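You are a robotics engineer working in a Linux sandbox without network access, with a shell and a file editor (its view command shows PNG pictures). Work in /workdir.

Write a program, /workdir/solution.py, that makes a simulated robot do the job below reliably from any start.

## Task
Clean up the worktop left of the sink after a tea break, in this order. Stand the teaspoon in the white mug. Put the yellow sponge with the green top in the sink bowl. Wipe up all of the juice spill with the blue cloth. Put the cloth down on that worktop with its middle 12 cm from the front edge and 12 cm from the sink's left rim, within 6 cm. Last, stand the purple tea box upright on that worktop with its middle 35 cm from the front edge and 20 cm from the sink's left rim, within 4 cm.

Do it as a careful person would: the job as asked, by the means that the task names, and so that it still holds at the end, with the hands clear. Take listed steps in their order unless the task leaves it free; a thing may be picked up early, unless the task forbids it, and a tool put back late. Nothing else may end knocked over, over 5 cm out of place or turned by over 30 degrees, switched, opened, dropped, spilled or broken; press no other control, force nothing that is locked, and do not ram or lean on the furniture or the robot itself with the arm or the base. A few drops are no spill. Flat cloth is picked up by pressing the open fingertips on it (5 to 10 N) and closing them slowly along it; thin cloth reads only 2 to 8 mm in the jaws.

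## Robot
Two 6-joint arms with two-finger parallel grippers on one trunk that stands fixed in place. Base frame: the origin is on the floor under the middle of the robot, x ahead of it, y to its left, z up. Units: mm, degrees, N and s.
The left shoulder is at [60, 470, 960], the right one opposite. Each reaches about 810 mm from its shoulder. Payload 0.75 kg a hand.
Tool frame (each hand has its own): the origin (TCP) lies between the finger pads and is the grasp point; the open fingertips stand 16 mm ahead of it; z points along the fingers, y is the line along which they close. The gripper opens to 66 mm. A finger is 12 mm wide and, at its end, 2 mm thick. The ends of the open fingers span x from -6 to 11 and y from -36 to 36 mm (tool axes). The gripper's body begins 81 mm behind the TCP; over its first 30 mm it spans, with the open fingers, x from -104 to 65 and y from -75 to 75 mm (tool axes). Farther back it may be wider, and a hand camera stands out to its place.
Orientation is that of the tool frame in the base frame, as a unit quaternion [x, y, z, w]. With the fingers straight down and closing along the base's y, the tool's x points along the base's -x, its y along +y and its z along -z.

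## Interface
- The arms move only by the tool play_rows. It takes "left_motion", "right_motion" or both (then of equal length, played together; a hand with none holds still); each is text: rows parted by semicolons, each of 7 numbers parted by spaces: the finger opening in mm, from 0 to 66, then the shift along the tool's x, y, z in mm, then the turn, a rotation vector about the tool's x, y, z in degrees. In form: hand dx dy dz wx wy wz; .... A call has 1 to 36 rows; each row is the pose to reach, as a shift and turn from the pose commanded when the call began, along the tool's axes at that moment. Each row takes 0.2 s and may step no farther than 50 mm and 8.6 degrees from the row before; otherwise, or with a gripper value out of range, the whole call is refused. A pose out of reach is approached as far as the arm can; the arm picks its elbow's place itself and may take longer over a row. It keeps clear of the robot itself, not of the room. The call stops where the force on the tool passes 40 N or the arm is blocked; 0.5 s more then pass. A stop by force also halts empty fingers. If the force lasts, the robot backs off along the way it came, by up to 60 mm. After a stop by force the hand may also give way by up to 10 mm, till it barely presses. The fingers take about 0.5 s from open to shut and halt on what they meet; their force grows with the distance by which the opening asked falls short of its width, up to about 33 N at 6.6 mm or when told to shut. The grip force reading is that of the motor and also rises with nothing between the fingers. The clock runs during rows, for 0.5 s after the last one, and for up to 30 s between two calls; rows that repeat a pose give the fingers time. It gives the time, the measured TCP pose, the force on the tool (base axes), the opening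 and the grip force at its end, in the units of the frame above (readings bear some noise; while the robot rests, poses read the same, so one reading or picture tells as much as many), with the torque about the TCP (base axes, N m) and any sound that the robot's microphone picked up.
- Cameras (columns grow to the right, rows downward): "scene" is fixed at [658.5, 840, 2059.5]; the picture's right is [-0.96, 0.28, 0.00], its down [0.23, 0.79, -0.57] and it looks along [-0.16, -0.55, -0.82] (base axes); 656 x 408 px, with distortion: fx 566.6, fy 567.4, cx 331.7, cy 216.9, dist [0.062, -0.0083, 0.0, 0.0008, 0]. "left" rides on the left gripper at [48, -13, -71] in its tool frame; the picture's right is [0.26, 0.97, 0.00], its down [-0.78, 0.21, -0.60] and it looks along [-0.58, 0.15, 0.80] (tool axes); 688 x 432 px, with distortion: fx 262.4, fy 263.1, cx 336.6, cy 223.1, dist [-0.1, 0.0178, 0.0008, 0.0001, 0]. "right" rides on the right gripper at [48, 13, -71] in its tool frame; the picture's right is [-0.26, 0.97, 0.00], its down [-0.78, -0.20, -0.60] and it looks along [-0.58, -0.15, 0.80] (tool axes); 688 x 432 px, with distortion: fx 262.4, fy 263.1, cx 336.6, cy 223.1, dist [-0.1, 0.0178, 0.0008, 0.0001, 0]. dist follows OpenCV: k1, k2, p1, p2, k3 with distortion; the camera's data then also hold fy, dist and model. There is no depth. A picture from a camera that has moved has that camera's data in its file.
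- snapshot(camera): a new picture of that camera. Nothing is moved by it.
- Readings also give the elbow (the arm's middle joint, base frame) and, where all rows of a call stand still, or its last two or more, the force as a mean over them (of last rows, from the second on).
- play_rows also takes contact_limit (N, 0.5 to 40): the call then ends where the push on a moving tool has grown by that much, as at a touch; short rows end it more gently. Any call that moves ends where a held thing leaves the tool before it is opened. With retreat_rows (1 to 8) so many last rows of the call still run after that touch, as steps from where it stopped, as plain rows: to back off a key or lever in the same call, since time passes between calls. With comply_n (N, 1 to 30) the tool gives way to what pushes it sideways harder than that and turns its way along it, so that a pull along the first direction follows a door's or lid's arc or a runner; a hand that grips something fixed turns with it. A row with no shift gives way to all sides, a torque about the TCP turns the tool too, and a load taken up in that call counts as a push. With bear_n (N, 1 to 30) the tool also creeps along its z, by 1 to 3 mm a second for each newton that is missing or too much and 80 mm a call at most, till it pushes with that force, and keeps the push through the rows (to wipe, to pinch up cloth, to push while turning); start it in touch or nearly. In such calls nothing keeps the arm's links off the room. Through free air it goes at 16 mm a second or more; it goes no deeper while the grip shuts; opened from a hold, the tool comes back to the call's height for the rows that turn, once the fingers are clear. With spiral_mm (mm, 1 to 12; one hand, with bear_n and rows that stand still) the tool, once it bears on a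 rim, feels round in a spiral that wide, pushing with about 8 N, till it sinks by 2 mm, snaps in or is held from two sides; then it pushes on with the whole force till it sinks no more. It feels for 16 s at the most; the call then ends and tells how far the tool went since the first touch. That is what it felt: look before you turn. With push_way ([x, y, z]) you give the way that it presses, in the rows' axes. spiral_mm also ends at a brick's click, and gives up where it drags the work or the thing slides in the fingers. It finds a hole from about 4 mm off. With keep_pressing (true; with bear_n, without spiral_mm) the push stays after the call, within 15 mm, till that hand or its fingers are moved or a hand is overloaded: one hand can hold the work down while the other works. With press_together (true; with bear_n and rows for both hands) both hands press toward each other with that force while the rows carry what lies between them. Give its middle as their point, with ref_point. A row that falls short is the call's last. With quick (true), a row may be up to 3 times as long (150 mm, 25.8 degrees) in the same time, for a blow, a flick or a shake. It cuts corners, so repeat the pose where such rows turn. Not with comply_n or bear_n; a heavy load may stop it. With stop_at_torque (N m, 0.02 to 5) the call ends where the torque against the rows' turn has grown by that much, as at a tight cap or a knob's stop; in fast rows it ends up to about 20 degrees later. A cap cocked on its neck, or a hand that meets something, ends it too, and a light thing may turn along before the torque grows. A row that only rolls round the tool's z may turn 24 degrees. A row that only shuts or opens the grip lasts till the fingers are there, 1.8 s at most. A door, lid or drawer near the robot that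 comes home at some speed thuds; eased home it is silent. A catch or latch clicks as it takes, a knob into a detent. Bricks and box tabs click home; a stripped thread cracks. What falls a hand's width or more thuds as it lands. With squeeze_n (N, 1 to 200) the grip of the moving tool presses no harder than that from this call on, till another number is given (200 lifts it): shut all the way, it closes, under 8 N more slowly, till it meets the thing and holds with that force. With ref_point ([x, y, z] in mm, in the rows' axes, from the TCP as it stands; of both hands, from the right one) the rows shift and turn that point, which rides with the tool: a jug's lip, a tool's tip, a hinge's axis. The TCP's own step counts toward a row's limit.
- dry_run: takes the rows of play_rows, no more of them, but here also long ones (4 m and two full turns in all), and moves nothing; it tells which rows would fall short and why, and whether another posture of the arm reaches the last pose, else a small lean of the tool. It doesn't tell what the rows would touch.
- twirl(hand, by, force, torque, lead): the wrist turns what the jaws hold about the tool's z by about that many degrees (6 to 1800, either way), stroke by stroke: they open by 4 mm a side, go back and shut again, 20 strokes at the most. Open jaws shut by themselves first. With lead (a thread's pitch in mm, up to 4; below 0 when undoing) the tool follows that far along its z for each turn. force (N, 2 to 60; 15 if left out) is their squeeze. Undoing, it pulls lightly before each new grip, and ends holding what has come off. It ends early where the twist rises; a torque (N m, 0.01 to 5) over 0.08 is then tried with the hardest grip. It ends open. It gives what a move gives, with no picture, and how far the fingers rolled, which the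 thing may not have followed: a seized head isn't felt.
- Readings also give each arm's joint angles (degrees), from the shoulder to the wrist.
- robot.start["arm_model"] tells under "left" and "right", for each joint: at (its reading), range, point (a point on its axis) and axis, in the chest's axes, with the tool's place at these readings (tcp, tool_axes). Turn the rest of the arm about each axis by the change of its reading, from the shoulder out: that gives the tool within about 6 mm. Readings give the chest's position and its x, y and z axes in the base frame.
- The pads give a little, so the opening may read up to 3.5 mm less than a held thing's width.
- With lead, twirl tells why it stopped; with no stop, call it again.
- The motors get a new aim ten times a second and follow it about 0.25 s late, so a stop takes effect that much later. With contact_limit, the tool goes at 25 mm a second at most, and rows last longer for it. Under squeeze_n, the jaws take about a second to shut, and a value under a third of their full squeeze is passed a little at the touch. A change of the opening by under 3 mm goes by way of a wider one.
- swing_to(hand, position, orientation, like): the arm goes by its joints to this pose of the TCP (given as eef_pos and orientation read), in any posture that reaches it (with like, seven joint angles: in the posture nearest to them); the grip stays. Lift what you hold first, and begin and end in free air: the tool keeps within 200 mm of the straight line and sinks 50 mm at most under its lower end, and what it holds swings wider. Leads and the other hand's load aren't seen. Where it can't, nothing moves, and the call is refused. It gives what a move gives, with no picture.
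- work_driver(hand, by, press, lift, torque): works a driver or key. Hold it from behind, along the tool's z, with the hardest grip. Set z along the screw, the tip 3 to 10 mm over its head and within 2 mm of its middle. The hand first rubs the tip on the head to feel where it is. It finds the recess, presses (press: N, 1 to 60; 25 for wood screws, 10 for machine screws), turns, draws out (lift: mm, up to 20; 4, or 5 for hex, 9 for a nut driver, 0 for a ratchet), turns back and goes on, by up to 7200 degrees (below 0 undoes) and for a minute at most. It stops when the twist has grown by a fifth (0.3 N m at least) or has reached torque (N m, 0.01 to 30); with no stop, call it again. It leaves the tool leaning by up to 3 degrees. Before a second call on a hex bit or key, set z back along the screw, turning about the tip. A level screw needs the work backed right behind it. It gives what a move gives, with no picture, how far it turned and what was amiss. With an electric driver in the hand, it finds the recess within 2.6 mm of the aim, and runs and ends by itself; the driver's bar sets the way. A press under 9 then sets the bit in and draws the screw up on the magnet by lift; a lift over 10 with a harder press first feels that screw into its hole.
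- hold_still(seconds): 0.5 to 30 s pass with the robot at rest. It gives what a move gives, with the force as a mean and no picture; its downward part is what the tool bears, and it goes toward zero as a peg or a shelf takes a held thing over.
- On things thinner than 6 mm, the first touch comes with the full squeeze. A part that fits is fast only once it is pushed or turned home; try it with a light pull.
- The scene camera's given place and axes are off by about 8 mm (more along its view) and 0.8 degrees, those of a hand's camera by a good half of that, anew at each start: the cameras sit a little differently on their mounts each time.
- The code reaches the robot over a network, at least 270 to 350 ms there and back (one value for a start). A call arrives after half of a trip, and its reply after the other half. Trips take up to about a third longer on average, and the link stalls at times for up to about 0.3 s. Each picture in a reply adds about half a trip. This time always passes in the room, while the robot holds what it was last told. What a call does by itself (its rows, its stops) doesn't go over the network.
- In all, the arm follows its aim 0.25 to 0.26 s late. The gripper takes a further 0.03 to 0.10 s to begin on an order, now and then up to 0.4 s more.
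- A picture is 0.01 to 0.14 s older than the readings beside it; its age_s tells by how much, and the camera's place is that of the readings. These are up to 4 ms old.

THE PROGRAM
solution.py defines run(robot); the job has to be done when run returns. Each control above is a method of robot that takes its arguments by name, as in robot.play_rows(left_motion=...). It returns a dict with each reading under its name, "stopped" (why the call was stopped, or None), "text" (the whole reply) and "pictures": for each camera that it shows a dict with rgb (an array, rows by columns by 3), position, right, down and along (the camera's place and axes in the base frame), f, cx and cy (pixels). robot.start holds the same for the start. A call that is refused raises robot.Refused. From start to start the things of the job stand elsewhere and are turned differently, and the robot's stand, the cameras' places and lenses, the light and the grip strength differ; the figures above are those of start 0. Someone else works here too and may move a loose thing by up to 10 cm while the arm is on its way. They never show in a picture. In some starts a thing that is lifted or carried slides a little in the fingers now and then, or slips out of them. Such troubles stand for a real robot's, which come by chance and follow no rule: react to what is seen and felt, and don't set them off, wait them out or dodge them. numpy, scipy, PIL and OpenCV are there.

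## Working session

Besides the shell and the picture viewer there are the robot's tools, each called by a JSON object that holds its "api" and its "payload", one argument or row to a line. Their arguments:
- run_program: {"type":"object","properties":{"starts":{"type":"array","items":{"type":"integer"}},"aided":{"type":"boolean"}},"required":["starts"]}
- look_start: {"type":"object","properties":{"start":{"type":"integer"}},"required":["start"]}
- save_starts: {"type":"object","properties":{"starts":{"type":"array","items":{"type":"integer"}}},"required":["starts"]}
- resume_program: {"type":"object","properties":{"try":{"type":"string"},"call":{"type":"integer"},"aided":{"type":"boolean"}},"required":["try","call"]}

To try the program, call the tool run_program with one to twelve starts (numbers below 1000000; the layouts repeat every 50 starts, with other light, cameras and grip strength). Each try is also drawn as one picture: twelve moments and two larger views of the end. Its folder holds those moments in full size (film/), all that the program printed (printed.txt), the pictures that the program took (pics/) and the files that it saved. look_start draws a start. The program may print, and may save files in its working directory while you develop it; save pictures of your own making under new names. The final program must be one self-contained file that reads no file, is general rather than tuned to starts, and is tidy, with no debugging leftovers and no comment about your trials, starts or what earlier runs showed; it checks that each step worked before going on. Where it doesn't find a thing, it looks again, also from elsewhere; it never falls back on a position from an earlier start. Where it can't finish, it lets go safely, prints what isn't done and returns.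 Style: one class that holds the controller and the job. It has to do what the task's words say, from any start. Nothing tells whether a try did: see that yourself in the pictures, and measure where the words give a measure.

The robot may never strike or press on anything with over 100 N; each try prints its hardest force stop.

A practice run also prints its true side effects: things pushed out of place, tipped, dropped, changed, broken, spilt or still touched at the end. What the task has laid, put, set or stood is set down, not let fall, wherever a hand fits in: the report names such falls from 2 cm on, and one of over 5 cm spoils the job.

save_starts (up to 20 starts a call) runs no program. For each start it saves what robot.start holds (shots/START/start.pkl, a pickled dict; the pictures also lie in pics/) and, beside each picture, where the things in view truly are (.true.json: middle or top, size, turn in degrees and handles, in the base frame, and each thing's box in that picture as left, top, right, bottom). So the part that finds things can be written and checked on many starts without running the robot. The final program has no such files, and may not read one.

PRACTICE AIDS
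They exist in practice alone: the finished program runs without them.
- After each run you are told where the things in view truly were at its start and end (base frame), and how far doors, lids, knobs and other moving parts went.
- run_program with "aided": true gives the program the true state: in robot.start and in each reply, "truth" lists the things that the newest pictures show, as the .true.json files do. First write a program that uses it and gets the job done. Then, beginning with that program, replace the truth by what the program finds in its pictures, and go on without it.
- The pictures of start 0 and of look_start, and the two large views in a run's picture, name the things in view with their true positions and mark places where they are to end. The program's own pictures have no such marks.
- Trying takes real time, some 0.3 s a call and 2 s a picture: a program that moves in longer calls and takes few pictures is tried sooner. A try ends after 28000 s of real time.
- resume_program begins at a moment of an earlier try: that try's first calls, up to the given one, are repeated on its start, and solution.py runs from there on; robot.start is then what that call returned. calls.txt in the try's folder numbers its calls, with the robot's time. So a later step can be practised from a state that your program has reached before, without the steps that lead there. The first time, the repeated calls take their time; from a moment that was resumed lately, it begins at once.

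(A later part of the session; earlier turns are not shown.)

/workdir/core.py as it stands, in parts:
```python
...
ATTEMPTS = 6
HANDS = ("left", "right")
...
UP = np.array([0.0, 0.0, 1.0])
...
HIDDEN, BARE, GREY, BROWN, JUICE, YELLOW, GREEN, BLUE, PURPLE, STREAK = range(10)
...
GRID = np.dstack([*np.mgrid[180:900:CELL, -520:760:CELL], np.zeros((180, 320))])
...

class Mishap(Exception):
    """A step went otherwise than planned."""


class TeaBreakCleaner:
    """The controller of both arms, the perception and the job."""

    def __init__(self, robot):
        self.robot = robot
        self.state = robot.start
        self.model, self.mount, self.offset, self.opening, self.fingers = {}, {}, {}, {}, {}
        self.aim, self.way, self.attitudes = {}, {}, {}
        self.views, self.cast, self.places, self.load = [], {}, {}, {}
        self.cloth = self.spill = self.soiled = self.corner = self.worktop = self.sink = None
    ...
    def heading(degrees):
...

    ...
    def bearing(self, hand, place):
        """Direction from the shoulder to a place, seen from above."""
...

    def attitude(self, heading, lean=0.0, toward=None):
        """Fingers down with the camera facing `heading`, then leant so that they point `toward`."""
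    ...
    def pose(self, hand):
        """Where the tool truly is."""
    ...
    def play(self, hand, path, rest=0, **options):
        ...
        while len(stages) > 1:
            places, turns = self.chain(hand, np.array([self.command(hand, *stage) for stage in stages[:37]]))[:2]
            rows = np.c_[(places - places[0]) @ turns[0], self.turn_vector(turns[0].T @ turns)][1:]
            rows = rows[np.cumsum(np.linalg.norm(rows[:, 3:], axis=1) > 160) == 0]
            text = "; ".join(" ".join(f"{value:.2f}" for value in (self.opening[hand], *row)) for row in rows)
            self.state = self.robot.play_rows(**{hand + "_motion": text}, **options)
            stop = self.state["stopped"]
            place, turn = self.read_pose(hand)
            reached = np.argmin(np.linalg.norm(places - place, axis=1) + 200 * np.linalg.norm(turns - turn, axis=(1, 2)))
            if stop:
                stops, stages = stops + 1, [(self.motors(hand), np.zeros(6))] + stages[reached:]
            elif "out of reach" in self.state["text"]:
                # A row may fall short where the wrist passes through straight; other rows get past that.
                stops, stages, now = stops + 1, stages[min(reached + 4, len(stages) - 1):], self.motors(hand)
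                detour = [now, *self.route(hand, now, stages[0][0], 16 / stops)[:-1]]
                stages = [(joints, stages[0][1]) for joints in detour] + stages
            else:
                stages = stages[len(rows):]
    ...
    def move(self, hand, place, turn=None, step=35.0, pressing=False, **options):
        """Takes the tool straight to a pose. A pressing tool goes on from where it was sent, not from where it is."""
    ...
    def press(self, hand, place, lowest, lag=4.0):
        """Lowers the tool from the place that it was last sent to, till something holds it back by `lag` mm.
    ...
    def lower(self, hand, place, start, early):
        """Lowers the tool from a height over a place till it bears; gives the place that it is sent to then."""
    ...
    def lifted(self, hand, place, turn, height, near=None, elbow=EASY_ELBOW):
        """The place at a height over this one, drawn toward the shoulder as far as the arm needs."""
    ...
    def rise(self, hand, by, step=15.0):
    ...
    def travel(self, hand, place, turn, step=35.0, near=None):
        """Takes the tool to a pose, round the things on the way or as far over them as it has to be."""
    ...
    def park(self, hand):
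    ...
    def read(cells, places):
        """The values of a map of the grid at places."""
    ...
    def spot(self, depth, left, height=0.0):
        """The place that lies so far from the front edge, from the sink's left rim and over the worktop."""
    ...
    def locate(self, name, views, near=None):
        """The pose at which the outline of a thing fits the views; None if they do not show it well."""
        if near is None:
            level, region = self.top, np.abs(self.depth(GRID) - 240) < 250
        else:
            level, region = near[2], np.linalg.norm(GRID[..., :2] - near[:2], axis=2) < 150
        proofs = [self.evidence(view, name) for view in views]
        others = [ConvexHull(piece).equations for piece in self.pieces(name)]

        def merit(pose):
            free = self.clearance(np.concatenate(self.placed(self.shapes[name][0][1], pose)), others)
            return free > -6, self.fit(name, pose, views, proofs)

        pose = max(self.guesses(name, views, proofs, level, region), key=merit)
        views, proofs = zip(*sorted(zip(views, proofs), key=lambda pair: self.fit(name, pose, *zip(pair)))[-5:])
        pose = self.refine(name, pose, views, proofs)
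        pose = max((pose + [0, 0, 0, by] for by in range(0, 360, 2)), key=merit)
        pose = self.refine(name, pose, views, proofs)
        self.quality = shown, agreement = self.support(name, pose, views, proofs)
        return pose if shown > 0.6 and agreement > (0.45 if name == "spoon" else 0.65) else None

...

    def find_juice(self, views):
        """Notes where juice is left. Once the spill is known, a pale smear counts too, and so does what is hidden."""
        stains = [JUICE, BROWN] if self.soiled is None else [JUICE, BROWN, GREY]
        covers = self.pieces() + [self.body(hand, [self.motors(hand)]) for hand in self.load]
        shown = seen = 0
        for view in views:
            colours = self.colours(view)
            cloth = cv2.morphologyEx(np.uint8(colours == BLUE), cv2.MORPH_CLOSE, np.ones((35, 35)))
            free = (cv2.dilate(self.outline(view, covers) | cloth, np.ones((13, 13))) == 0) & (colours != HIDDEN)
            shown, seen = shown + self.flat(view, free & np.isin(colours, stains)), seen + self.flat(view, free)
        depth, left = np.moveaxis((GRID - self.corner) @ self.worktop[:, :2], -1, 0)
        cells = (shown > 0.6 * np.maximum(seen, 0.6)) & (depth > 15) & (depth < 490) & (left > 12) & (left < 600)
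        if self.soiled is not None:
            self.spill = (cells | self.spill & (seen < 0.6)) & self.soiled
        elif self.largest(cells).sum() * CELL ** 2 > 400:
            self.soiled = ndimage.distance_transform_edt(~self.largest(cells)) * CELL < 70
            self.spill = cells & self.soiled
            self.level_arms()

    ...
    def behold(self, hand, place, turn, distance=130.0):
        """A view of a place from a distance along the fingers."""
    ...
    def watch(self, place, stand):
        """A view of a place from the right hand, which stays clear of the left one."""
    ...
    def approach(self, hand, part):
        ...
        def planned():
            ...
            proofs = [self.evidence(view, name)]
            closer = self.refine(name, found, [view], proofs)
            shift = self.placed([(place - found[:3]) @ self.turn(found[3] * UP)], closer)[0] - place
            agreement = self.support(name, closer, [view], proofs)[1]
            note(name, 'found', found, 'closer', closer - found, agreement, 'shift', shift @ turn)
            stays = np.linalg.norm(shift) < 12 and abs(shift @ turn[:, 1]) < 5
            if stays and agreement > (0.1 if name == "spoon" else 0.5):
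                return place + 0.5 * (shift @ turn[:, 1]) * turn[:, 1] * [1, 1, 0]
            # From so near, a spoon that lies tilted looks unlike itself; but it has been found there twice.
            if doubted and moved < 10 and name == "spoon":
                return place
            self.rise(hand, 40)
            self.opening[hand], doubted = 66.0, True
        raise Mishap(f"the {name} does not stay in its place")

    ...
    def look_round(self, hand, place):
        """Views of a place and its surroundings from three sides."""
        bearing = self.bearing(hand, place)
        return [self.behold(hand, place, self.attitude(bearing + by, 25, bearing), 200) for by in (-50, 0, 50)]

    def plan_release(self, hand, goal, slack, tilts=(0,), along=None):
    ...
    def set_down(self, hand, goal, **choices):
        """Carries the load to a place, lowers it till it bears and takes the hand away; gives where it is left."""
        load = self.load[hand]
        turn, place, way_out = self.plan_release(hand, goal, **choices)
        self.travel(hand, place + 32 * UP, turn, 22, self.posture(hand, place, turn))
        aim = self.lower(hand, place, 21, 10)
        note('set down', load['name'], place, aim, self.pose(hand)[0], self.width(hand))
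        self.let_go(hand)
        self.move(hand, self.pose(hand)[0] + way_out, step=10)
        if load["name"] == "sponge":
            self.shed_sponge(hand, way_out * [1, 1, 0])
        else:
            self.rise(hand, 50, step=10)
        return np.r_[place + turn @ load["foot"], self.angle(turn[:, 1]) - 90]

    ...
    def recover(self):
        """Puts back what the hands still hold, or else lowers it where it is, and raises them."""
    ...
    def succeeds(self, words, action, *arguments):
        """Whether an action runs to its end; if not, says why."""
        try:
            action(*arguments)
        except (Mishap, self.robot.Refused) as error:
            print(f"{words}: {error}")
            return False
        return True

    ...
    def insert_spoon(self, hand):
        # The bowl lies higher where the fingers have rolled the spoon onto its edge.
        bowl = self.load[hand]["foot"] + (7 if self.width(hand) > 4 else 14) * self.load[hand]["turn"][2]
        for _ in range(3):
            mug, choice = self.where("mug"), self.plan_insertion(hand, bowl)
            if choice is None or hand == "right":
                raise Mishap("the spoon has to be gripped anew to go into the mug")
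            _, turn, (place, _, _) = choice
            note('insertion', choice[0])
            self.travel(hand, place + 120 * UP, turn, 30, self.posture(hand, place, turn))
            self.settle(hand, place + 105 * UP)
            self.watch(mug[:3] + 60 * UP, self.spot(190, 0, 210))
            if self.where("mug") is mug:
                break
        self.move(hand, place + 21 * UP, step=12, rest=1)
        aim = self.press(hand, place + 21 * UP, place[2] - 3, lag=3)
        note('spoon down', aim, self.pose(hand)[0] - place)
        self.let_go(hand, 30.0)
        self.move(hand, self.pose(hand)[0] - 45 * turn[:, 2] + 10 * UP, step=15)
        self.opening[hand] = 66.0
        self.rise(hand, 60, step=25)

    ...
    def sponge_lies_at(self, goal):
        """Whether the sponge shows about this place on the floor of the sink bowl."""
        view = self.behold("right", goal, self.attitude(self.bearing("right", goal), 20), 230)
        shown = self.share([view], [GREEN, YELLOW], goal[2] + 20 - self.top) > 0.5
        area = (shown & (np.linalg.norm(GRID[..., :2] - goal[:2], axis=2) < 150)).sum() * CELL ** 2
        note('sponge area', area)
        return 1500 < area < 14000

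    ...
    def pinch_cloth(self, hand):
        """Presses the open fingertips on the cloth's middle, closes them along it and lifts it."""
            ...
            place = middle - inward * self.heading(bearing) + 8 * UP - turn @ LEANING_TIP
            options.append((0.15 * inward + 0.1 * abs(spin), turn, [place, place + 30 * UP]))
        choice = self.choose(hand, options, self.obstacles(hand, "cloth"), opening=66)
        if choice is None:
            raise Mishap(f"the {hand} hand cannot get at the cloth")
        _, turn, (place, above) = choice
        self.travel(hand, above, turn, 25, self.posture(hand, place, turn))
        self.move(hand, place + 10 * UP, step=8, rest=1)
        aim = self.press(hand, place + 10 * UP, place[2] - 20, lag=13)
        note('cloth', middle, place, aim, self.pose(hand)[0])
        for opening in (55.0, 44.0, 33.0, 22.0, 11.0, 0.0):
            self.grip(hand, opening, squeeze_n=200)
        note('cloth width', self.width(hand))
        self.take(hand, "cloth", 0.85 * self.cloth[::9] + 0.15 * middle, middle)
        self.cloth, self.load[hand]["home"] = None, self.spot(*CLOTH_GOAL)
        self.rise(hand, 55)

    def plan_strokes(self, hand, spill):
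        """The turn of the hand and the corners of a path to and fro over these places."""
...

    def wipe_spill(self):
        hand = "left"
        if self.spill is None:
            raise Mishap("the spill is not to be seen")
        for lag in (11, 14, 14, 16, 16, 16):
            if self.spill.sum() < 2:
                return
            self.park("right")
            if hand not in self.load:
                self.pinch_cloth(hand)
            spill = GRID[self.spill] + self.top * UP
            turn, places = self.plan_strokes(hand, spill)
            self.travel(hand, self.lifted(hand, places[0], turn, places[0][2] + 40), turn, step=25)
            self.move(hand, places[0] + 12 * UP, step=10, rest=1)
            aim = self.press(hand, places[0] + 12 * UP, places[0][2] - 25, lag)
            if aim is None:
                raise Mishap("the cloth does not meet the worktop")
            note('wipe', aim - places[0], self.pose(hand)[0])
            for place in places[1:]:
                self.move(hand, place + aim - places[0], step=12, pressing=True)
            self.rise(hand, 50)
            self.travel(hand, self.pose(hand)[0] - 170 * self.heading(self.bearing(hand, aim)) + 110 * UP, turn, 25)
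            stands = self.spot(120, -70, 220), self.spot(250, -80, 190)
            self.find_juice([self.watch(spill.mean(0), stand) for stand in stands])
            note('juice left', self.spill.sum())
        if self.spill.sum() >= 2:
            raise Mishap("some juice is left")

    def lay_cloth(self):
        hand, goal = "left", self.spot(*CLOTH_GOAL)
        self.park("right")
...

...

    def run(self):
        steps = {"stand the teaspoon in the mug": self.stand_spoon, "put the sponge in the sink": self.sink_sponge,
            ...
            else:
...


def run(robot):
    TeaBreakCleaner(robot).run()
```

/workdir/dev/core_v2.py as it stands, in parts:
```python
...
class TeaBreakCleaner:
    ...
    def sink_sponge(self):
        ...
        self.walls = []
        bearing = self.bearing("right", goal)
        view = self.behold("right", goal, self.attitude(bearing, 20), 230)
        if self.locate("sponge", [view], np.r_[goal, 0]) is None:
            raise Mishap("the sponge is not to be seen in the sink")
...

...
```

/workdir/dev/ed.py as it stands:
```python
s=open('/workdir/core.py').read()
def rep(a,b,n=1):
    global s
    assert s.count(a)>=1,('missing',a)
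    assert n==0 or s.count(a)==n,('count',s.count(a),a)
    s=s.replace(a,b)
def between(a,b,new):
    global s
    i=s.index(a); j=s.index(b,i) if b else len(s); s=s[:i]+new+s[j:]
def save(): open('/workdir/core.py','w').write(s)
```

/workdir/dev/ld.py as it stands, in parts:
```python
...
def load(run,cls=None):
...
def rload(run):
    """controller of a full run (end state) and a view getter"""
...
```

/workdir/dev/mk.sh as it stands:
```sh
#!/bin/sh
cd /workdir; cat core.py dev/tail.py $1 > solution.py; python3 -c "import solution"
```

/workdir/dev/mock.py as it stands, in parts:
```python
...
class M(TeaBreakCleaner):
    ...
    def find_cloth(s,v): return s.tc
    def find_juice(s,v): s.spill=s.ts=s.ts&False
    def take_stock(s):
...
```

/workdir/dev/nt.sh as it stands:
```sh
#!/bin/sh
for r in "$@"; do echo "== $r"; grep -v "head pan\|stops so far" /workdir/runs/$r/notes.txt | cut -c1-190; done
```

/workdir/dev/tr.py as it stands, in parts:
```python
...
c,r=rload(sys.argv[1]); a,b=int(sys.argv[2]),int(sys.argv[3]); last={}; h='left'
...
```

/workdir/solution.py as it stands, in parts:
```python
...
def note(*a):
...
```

```bash
cd /workdir/dev; cat > ver.py <<'EOF'
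from ld import *
for d in sorted(glob.glob('/workdir/runs/%s_*'%sys.argv[1])):
    L=pickle.load(open(d+'/log.pkl','rb')); T={}
    for i,(n,k,x) in enumerate(L): T.update({t['name']:dict(t,i=i) for t in x.get('truth') or []})
    s=T['sink bowl']['top']; o=np.array([s[0]-335.5,s[1]+217]); N=open(d+'/notes.txt').read().split('\n')
    print(d[-12:],'spoon',(np.array(T['teaspoon']['centre'])-T['mug']['centre']).round(),T['teaspoon']['i'],'cloth',(T['blue cloth']['centre'][:2]-o-120).round(),'box',(T['tea box']['centre'][:2]-o-[350,200]).round(),T['tea box']['tilt'],'w',[l.split()[-1] for l in N if 'spoon gripped' in l],'juice',[l.split()[-1] for l in N if 'juice left' in l])
EOF
python3 ver.py 027; sh nt.sh 027_start219 027_start200 | grep "box\|=="; python3 spill.py $(ls ../runs | grep ^027)
```

```text
027_start158 spoon [ 25. -22.  23.] 240 cloth [ -2. -14.] box [-8. -5.] 0 w ['7.10'] juice ['0']
027_start162 spoon [ 3. -2. 25.] 243 cloth [-2. -8.] box [-4. -2.] 0 w ['1.60'] juice ['0']
027_start168 spoon [16.  4. 23.] 291 cloth [  0. -12.] box [-4. -4.] 0 w ['6.50', '7.00'] juice ['0']
027_start200 spoon [ 32. -16.  23.] 278 cloth [ 6. -9.] box [-6. -1.] 0 w ['7.10'] juice ['0']
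027_start204 spoon [12. 11. 24.] 212 cloth [ 2. -7.] box [-6.  2.] 0 w ['7.20'] juice ['0']
027_start207 spoon [ 13. -25.  23.] 211 cloth [ 16. -21.] box [-6. -2.] 0 w ['7.10'] juice ['0']
027_start209 spoon [ 1.  0. 22.] 213 cloth [-2. -5.] box [-4.  2.] 0 w ['7.40'] juice ['0']
027_start216 spoon [ 35. -15.  23.] 214 cloth [-4. -5.] box [-6.  2.] 0 w ['8.00'] juice ['0']
027_start217 spoon [ 29. -19.  22.] 217 cloth [-10.   5.] box [-8.  0.] 0 w ['6.90'] juice ['0']
027_start219 spoon [ -3. -13.  21.] 394 cloth [  4. -26.] box [-10.   0.] 0 w ['8.10'] juice ['0']
== 027_start219
222 tea box found [344.5 105.5 850.   54. ] closer [-11.4 -11.    0.    6. ] 0.99 shift [-10.5  -2.8  11.6]
229 tea box found [344.5 105.5 850.   54. ] closer [-10.1  -9.8   0.    3.5] 0.99 shift [-9.3 -2.4 10.3]
236 tea box found [344.5 105.5 850.   54. ] closer [-12.3 -11.1   0.    8. ] 0.99 shift [-10.9  -3.4  12.1]
243 tea box found [344.5 105.5 850.   54. ] closer [-11.9 -10.2   0.    7. ] 0.99 shift [-10.2  -3.6  11.3]
291 tea box found [344.5 105.5 850.   54. ] closer [-10.5  -9.6   0.    6. ] 0.99 shift [-9.3 -2.9 10.3]
298 tea box found [344.5 105.5 850.   54. ] closer [-10.9  -9.9   0.    6.5] 0.99 shift [-9.7 -3.  10.7]
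305 tea box found [344.9 105.2 850.   54. ] closer [-11.1  -8.6   0.    6. ] 0.99 shift [-9.  -3.9 10. ]
312 tea box found [344.5 105.5 850.   54. ] closer [-9.5 -7.5  0.   7. ] 0.99 shift [-7.8 -3.3  8.7]
360 tea box found [346.7 109.  850.   54. ] closer [ 3.4  1.   0.  -7. ] 0.99 shift [-1.9 -2.1  2.1]
376 tea box gripped [-4.2 -1.4 -0.4] 60.20
388 set down tea box [630.8  96.5 920.4] [630.8  96.5 914.4] [630.6  94.5 919.2] 59.50
393 box at [632.9  93.8 850.  147.5] [630. 100. 850.]
== 027_start200
183 tea box found [381.5 224.2 850.   95. ] closer [ 0.1  1.   0.  -2. ] 0.99 shift [ 0.7  0.2 -0.7]
197 tea box gripped [-1.4 -2.5 -0.1] 59.70
246 tea box found [411.5 223.8 850.  102. ] closer [-0.5  1.9  0.  -2. ] 0.99 shift [ 1.4 -0.1 -1.4]
261 tea box gripped [-2.   0.1  1.1] 59.90
272 set down tea box [681.3 149.4 917.6] [681.3 149.4 914.6] [681.2 148.  919.2] 59.80
277 box at [684.6 147.1 850.  153. ] [679.4 150.4 850. ]
```

View /workdir/v/a.jpg

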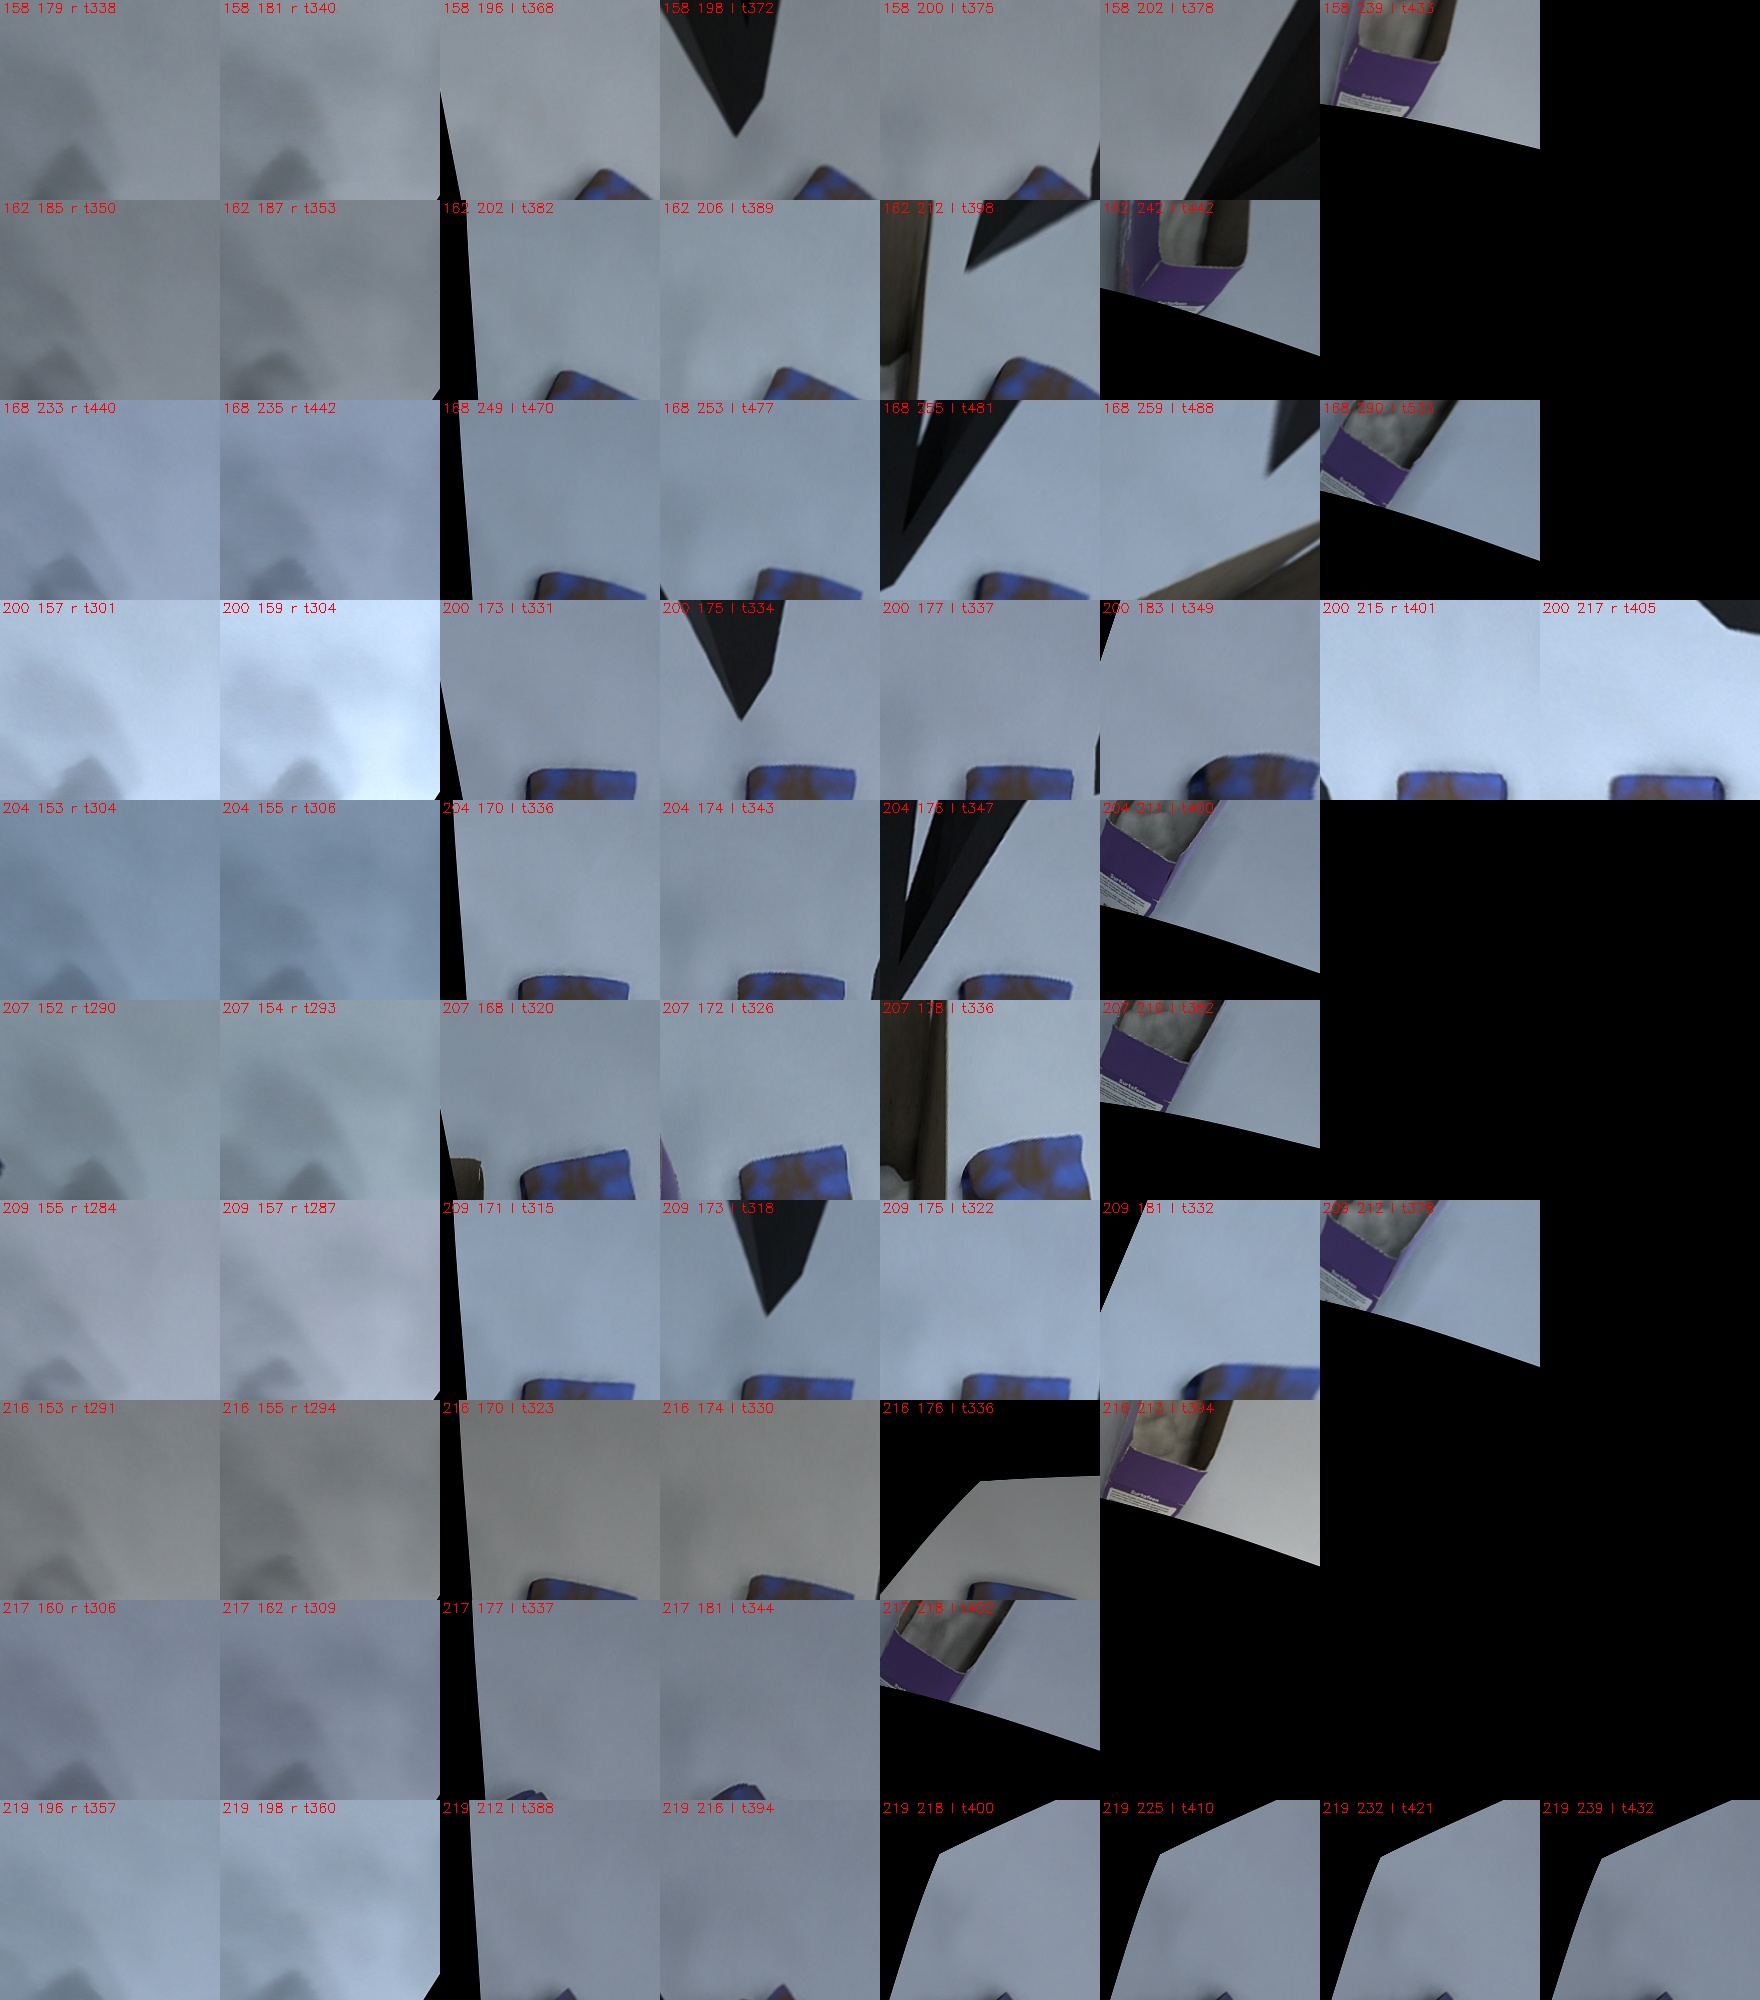

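```bash
cd /workdir/dev; cat > ih2.py <<'EOF'
# spoon middle in the tool frame: after lift, at hover over the mug; middle vs mug axis at hover
from ld import *
for d in sorted(sum([glob.glob('/workdir/runs/%s_*'%a) for a in sys.argv[1:]],[])):
    run=os.path.basename(d); N=open(d+'/notes.txt').read().split('\n'); c,r=rload(run); o=''
    for l in N:
        if 'spoon gripped' in l: a=int(l.split()[0])+1
        if 'spoon down' in l:
            b=int(l.split()[0]); M=[]
            for i in range(a,b+1):
                n,k,x=r.L[i]; T=[t for t in x.get('truth') or [] if t['name']=='teaspoon']
                if n=='play_rows' and T: c.state=x; p,R=c.pose('left'); M.append((T[0]['centre']-p)@R)
            o+=' %s %s'%((M[-2]-M[0]).round(),l.split('] ')[-1] if 'None' not in l else 'None')
    print(run[:3],run[9:],o)
EOF
python3 ih2.py 019 021 023 027; python3 tr.py 027_start200 197 201
```

```text
019 0  [ 3. 11.  2.] [ 1.8  1.5 -2. ]
019 1  [-1.  5. -3.] None
019 12  [1. 4. 1.] [ 0.7 -2.1 -0.2]
019 16  [ 6.  4. -2.] None
019 18  [1. 1. 0.] [ 1.1 -1.   7.8]
019 3  [  0. -12.  11.] None
019 6  [ 6.  2. -3.] [ 1.4  2.4 -0.8]
019 8  [-8.  2.  2.] [ 0.3 -2.6  1.6]
021 5  [-5. -4. -6.] None
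021 52  [-5.  0.  8.] [ 1.1  1.  -0.2]
021 54  [-6. -1.  6.] [ 0.6 -1.3 -1.7]
021 59  [-5.  0. -4.] [ 0.5 -1.  -2.7]
021 60  [2. 1. 2.] [ 0.7 -2.3  0.9]
021 61  [-2. -5.  3.] [ 1.7 -1.7  0.8]
021 63  [ 1.  2. -1.] [ 1.6 -2.7 -1.5]
021 64  [-1. -0.  1.] [ 2.1  0.3 -1.7]
023 151  [ 1. -4. -3.] [ 0.9 -2.2 -1.8]
023 157  [ 2. -0. -7.] [ 0.5 -1.6 -0.2]
023 158  [ 7. -7.  3.] [-0.2 -0.3  3.9]
023 162 
023 165  [-5.  5. -5.] [ 0.9 -0.6 -2.4]
023 167  [-3. -0.  2.] [ 2.9 -3.  -1.4]
023 168 
023 169  [-2.  7.  4.] [ 1.1 -2.7 -1.4]
027 158  [-3. -2.  2.] None
027 162  [-1.  3.  1.] [-0.8 -2.6  0.9]
027 168  [-5.  2. -3.] [ 0.7 -1.8 -0.9]
027 200  [-1. 10.  6.] [ 0.5 -1.5 -1.8]
027 204  [-6. -3.  7.] None
027 207  [ 3.  1. -6.] [ 0.6 -2.6  0.3]
027 209  [-4. -2. -4.] None
027 216  [ 8.  2. -2.] [ 1.  -1.2  0.8]
027 217  [-2.  1.  1.] [ 1.4  0.8 -2.4]
027 219  [-0.  7.  3.] [ 2.5 -0.8  3.1]
197 l 2 379 223 918 ln 48 F -4 -0 4 w 59.7   
198 l 5 378 223 947 ln 48 F -2 -1 -12 w 59.7    | tea box 383 227 918 94 0
199 l 20 496 240 962 ln 47 F 16 -7 -3 w 17.9  STOP  | tea box 415 226 889 101 0
200 l 1 494 241 962 ln 47 F 15 -5 -2 w 0.0   
201 l 2 495 241 962 ln 47 F 13 -4 -4 w 65.8   
```

```bash
cd /workdir && cat > /tmp/p.py <<'EOF'
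import sys; sys.path.insert(0,'/workdir/dev')
from ed import *
rep('''class Mishap(Exception):
    """A step went otherwise than planned."""


''','')
rep('''    """The controller of both arms, the perception and the job."""''','''    """The controller of both arms, the perception and the job. What goes amiss raises a RuntimeError."""''')
rep('except (Mishap, self.robot.Refused)','except (RuntimeError, ValueError, cv2.error, self.robot.Refused)')
rep('Mishap','RuntimeError',0)
rep('''            # From so near, a spoon that lies tilted looks unlike itself; but it has been found there twice.
            if doubted and moved < 10 and name == "spoon":''','''            # The near view shows only a part of the thing, so two far views that agree overrule it.
            if doubted and moved < 10:''')
rep('''        bearing = self.bearing(hand, place)
        return [self.behold(hand, place, self.attitude(bearing + by, 25, bearing), 200) for by in (-50, 0, 50)]''','''        bearing = self.bearing(hand, place)
        headings = bearing + np.array([-50, 0, 50]) + (0, -20, 20)[self.attempt % 3]
        return [self.behold(hand, place, self.attitude(heading, 25, bearing), 200) for heading in headings]''')
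rep('''from three sides."""''','''from three sides, and from others at the next attempt."""''')
rep('''        view = self.behold("right", goal, self.attitude(self.bearing("right", goal), 20), 230)
''','''        bearing = self.bearing("right", goal)
        view = self.behold("right", goal, self.attitude(bearing + (0, -30, 30)[self.attempt % 3], 20, bearing), 230)
''')
rep('''        """Notes where juice is left. Once the spill is known, a pale smear counts too, and so does what is hidden."""
        stains = [JUICE, BROWN] if self.soiled is None else [JUICE, BROWN, GREY]
''','''        """Notes where juice is left; what the views hide counts as it was."""
''')
rep('def find_juice(self, views):','def find_juice(self, views, stains=(JUICE, BROWN)):')
between('''    def wipe_spill(self):''','''    def lay_cloth''','''    def wipe(self, hand, spill, lag):
        """Rubs the cloth over these places, and takes it out of the way."""
        turn, places = self.plan_strokes(hand, spill)
        self.travel(hand, self.lifted(hand, places[0], turn, places[0][2] + 40), turn, step=25)
        self.move(hand, places[0] + 12 * UP, step=10, rest=1)
        aim = self.press(hand, places[0] + 12 * UP, places[0][2] - 25, lag)
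        if aim is None:
            raise RuntimeError("the cloth does not meet the worktop")
        note('wipe', aim - places[0], self.pose(hand)[0])
        for place in places[1:]:
            self.move(hand, place + aim - places[0], step=12, pressing=True)
        self.rise(hand, 50)
        self.travel(hand, self.pose(hand)[0] - 170 * self.heading(self.bearing(hand, aim)) + 110 * UP, turn, 25)

    def wipe_spill(self):
        if self.spill is None:
            raise RuntimeError("the spill is not to be seen")
        for rounds in range(6):
            if self.spill.sum() < 2:
                return
            self.park("right")
            if "left" not in self.load:
                self.pinch_cloth("left")
            spill = GRID[self.spill] + self.top * UP
            self.wipe("left", spill, min(11 + 3 * rounds, 16))
            views = [self.watch(spill.mean(0), self.spot(*stand)) for stand in ((120, -70, 220), (250, -80, 190))]
            # A pale patch is a smear of juice; one that outlasts three rounds is a shadow.
            self.find_juice(views, (JUICE, BROWN, GREY) if rounds < 3 else (JUICE, BROWN))
            note('juice left', self.spill.sum())
        if self.spill.sum() >= 2:
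            raise RuntimeError("some juice is left")

''')
between('''    def run(self):''','''def run(robot)''','''    def achieves(self, words, step):
        """Tries a step till it has worked; after a mishap, clears the hands and looks round anew."""
        for attempt in range(ATTEMPTS):
            self.attempt = attempt
            known = self.views and not attempt or self.succeeds("look round", self.take_stock)
            if known and self.succeeds(words, step):
                return True
            self.recover()
        return False

    def run(self):
        steps = [("stand the teaspoon in the mug", self.stand_spoon), ("put the sponge in the sink", self.sink_sponge),
                 ("wipe up the juice", self.wipe_spill), ("put the cloth down", self.lay_cloth),
                 ("stand the tea box at its place", self.stand_box)]
        while steps and self.achieves(*steps[0]):
            steps.pop(0)
        for hand in HANDS:
            self.succeeds(f"clear the {hand} hand", self.park, hand)
        print("Not done: " + "; ".join(words for words, _ in steps) if steps else "The job is done.")


''')
rep('self.quality = shown, agreement','shown, agreement')
rep('''        aim = self.press(hand, place + 21 * UP, place[2] - 3, lag=3)
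        note('spoon down', aim,''','''        self.press(hand, place + 21 * UP, place[2] - 3, lag=3)
        note('spoon down', place,''')
rep('''        aim = self.press(hand, place + 10 * UP, place[2] - 20, lag=13)
        note('cloth', middle, place, aim,''','''        self.press(hand, place + 10 * UP, place[2] - 20, lag=13)
        note('cloth', middle, place,''')
rep('''        aim = self.lower(hand, place, 21, 10)
        note('set down', load['name'], place, aim,''','''        self.lower(hand, place, 21, 10)
        note('set down', load['name'], place,''')
rep('''            reached = np.argmin(np.linalg.norm(places - place, axis=1) + 200 * np.linalg.norm(turns - turn, axis=(1, 2)))
''','''            misses = np.linalg.norm(places - place, axis=1) + 200 * np.linalg.norm(turns - turn, axis=(1, 2))
            reached = misses.argmin()
''')
save()
EOF
python3 /tmp/p.py; awk 'length>120{print FILENAME":"FNR": "$0}' core.py; sed -i 's/Mishap/RuntimeError/g; s/def find_juice(s,v)/def find_juice(s,v,*a)/' dev/mock.py; cat > dev/mkfinal.sh <<'EOF'
#!/bin/sh
cd /workdir; grep -v "^ *note(" core.py > solution.py; python3 -c "import solution"; grep -n "note(" solution.py; wc -l solution.py
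EOF
python3 -m pyflakes core.py 2>&1 | grep -v "'note'" | head; cd dev; python3 mock.py 17 19 | cut -c1-200; cd ..; sh dev/mk.sh
```

```text
python3.13: No module named pyflakes
17  sk0,sd-6,spol:ln6,e50 spor:ln10,e48 clol:ln45,e53 d0 teal:ln48,e73 d0   5s
18  sk-10,sd-0,spol:ln38,e55 sk-0,sd0,spol:ln0,e78 spor:ln10,e55 clol:ln45,e48 d0 teal:ln48,e132 d0 {'folded@insert_sp<stand_spo<achieves': -151, 'folded@rise<insert_sp<stand_spo': -151} ['fetch l ln3
19  sk0,sd-0,spol:ln40,e77 spor:ln20,e54 clol:ln45,e48 d30 teal:ln48,e92 d0   6s
```

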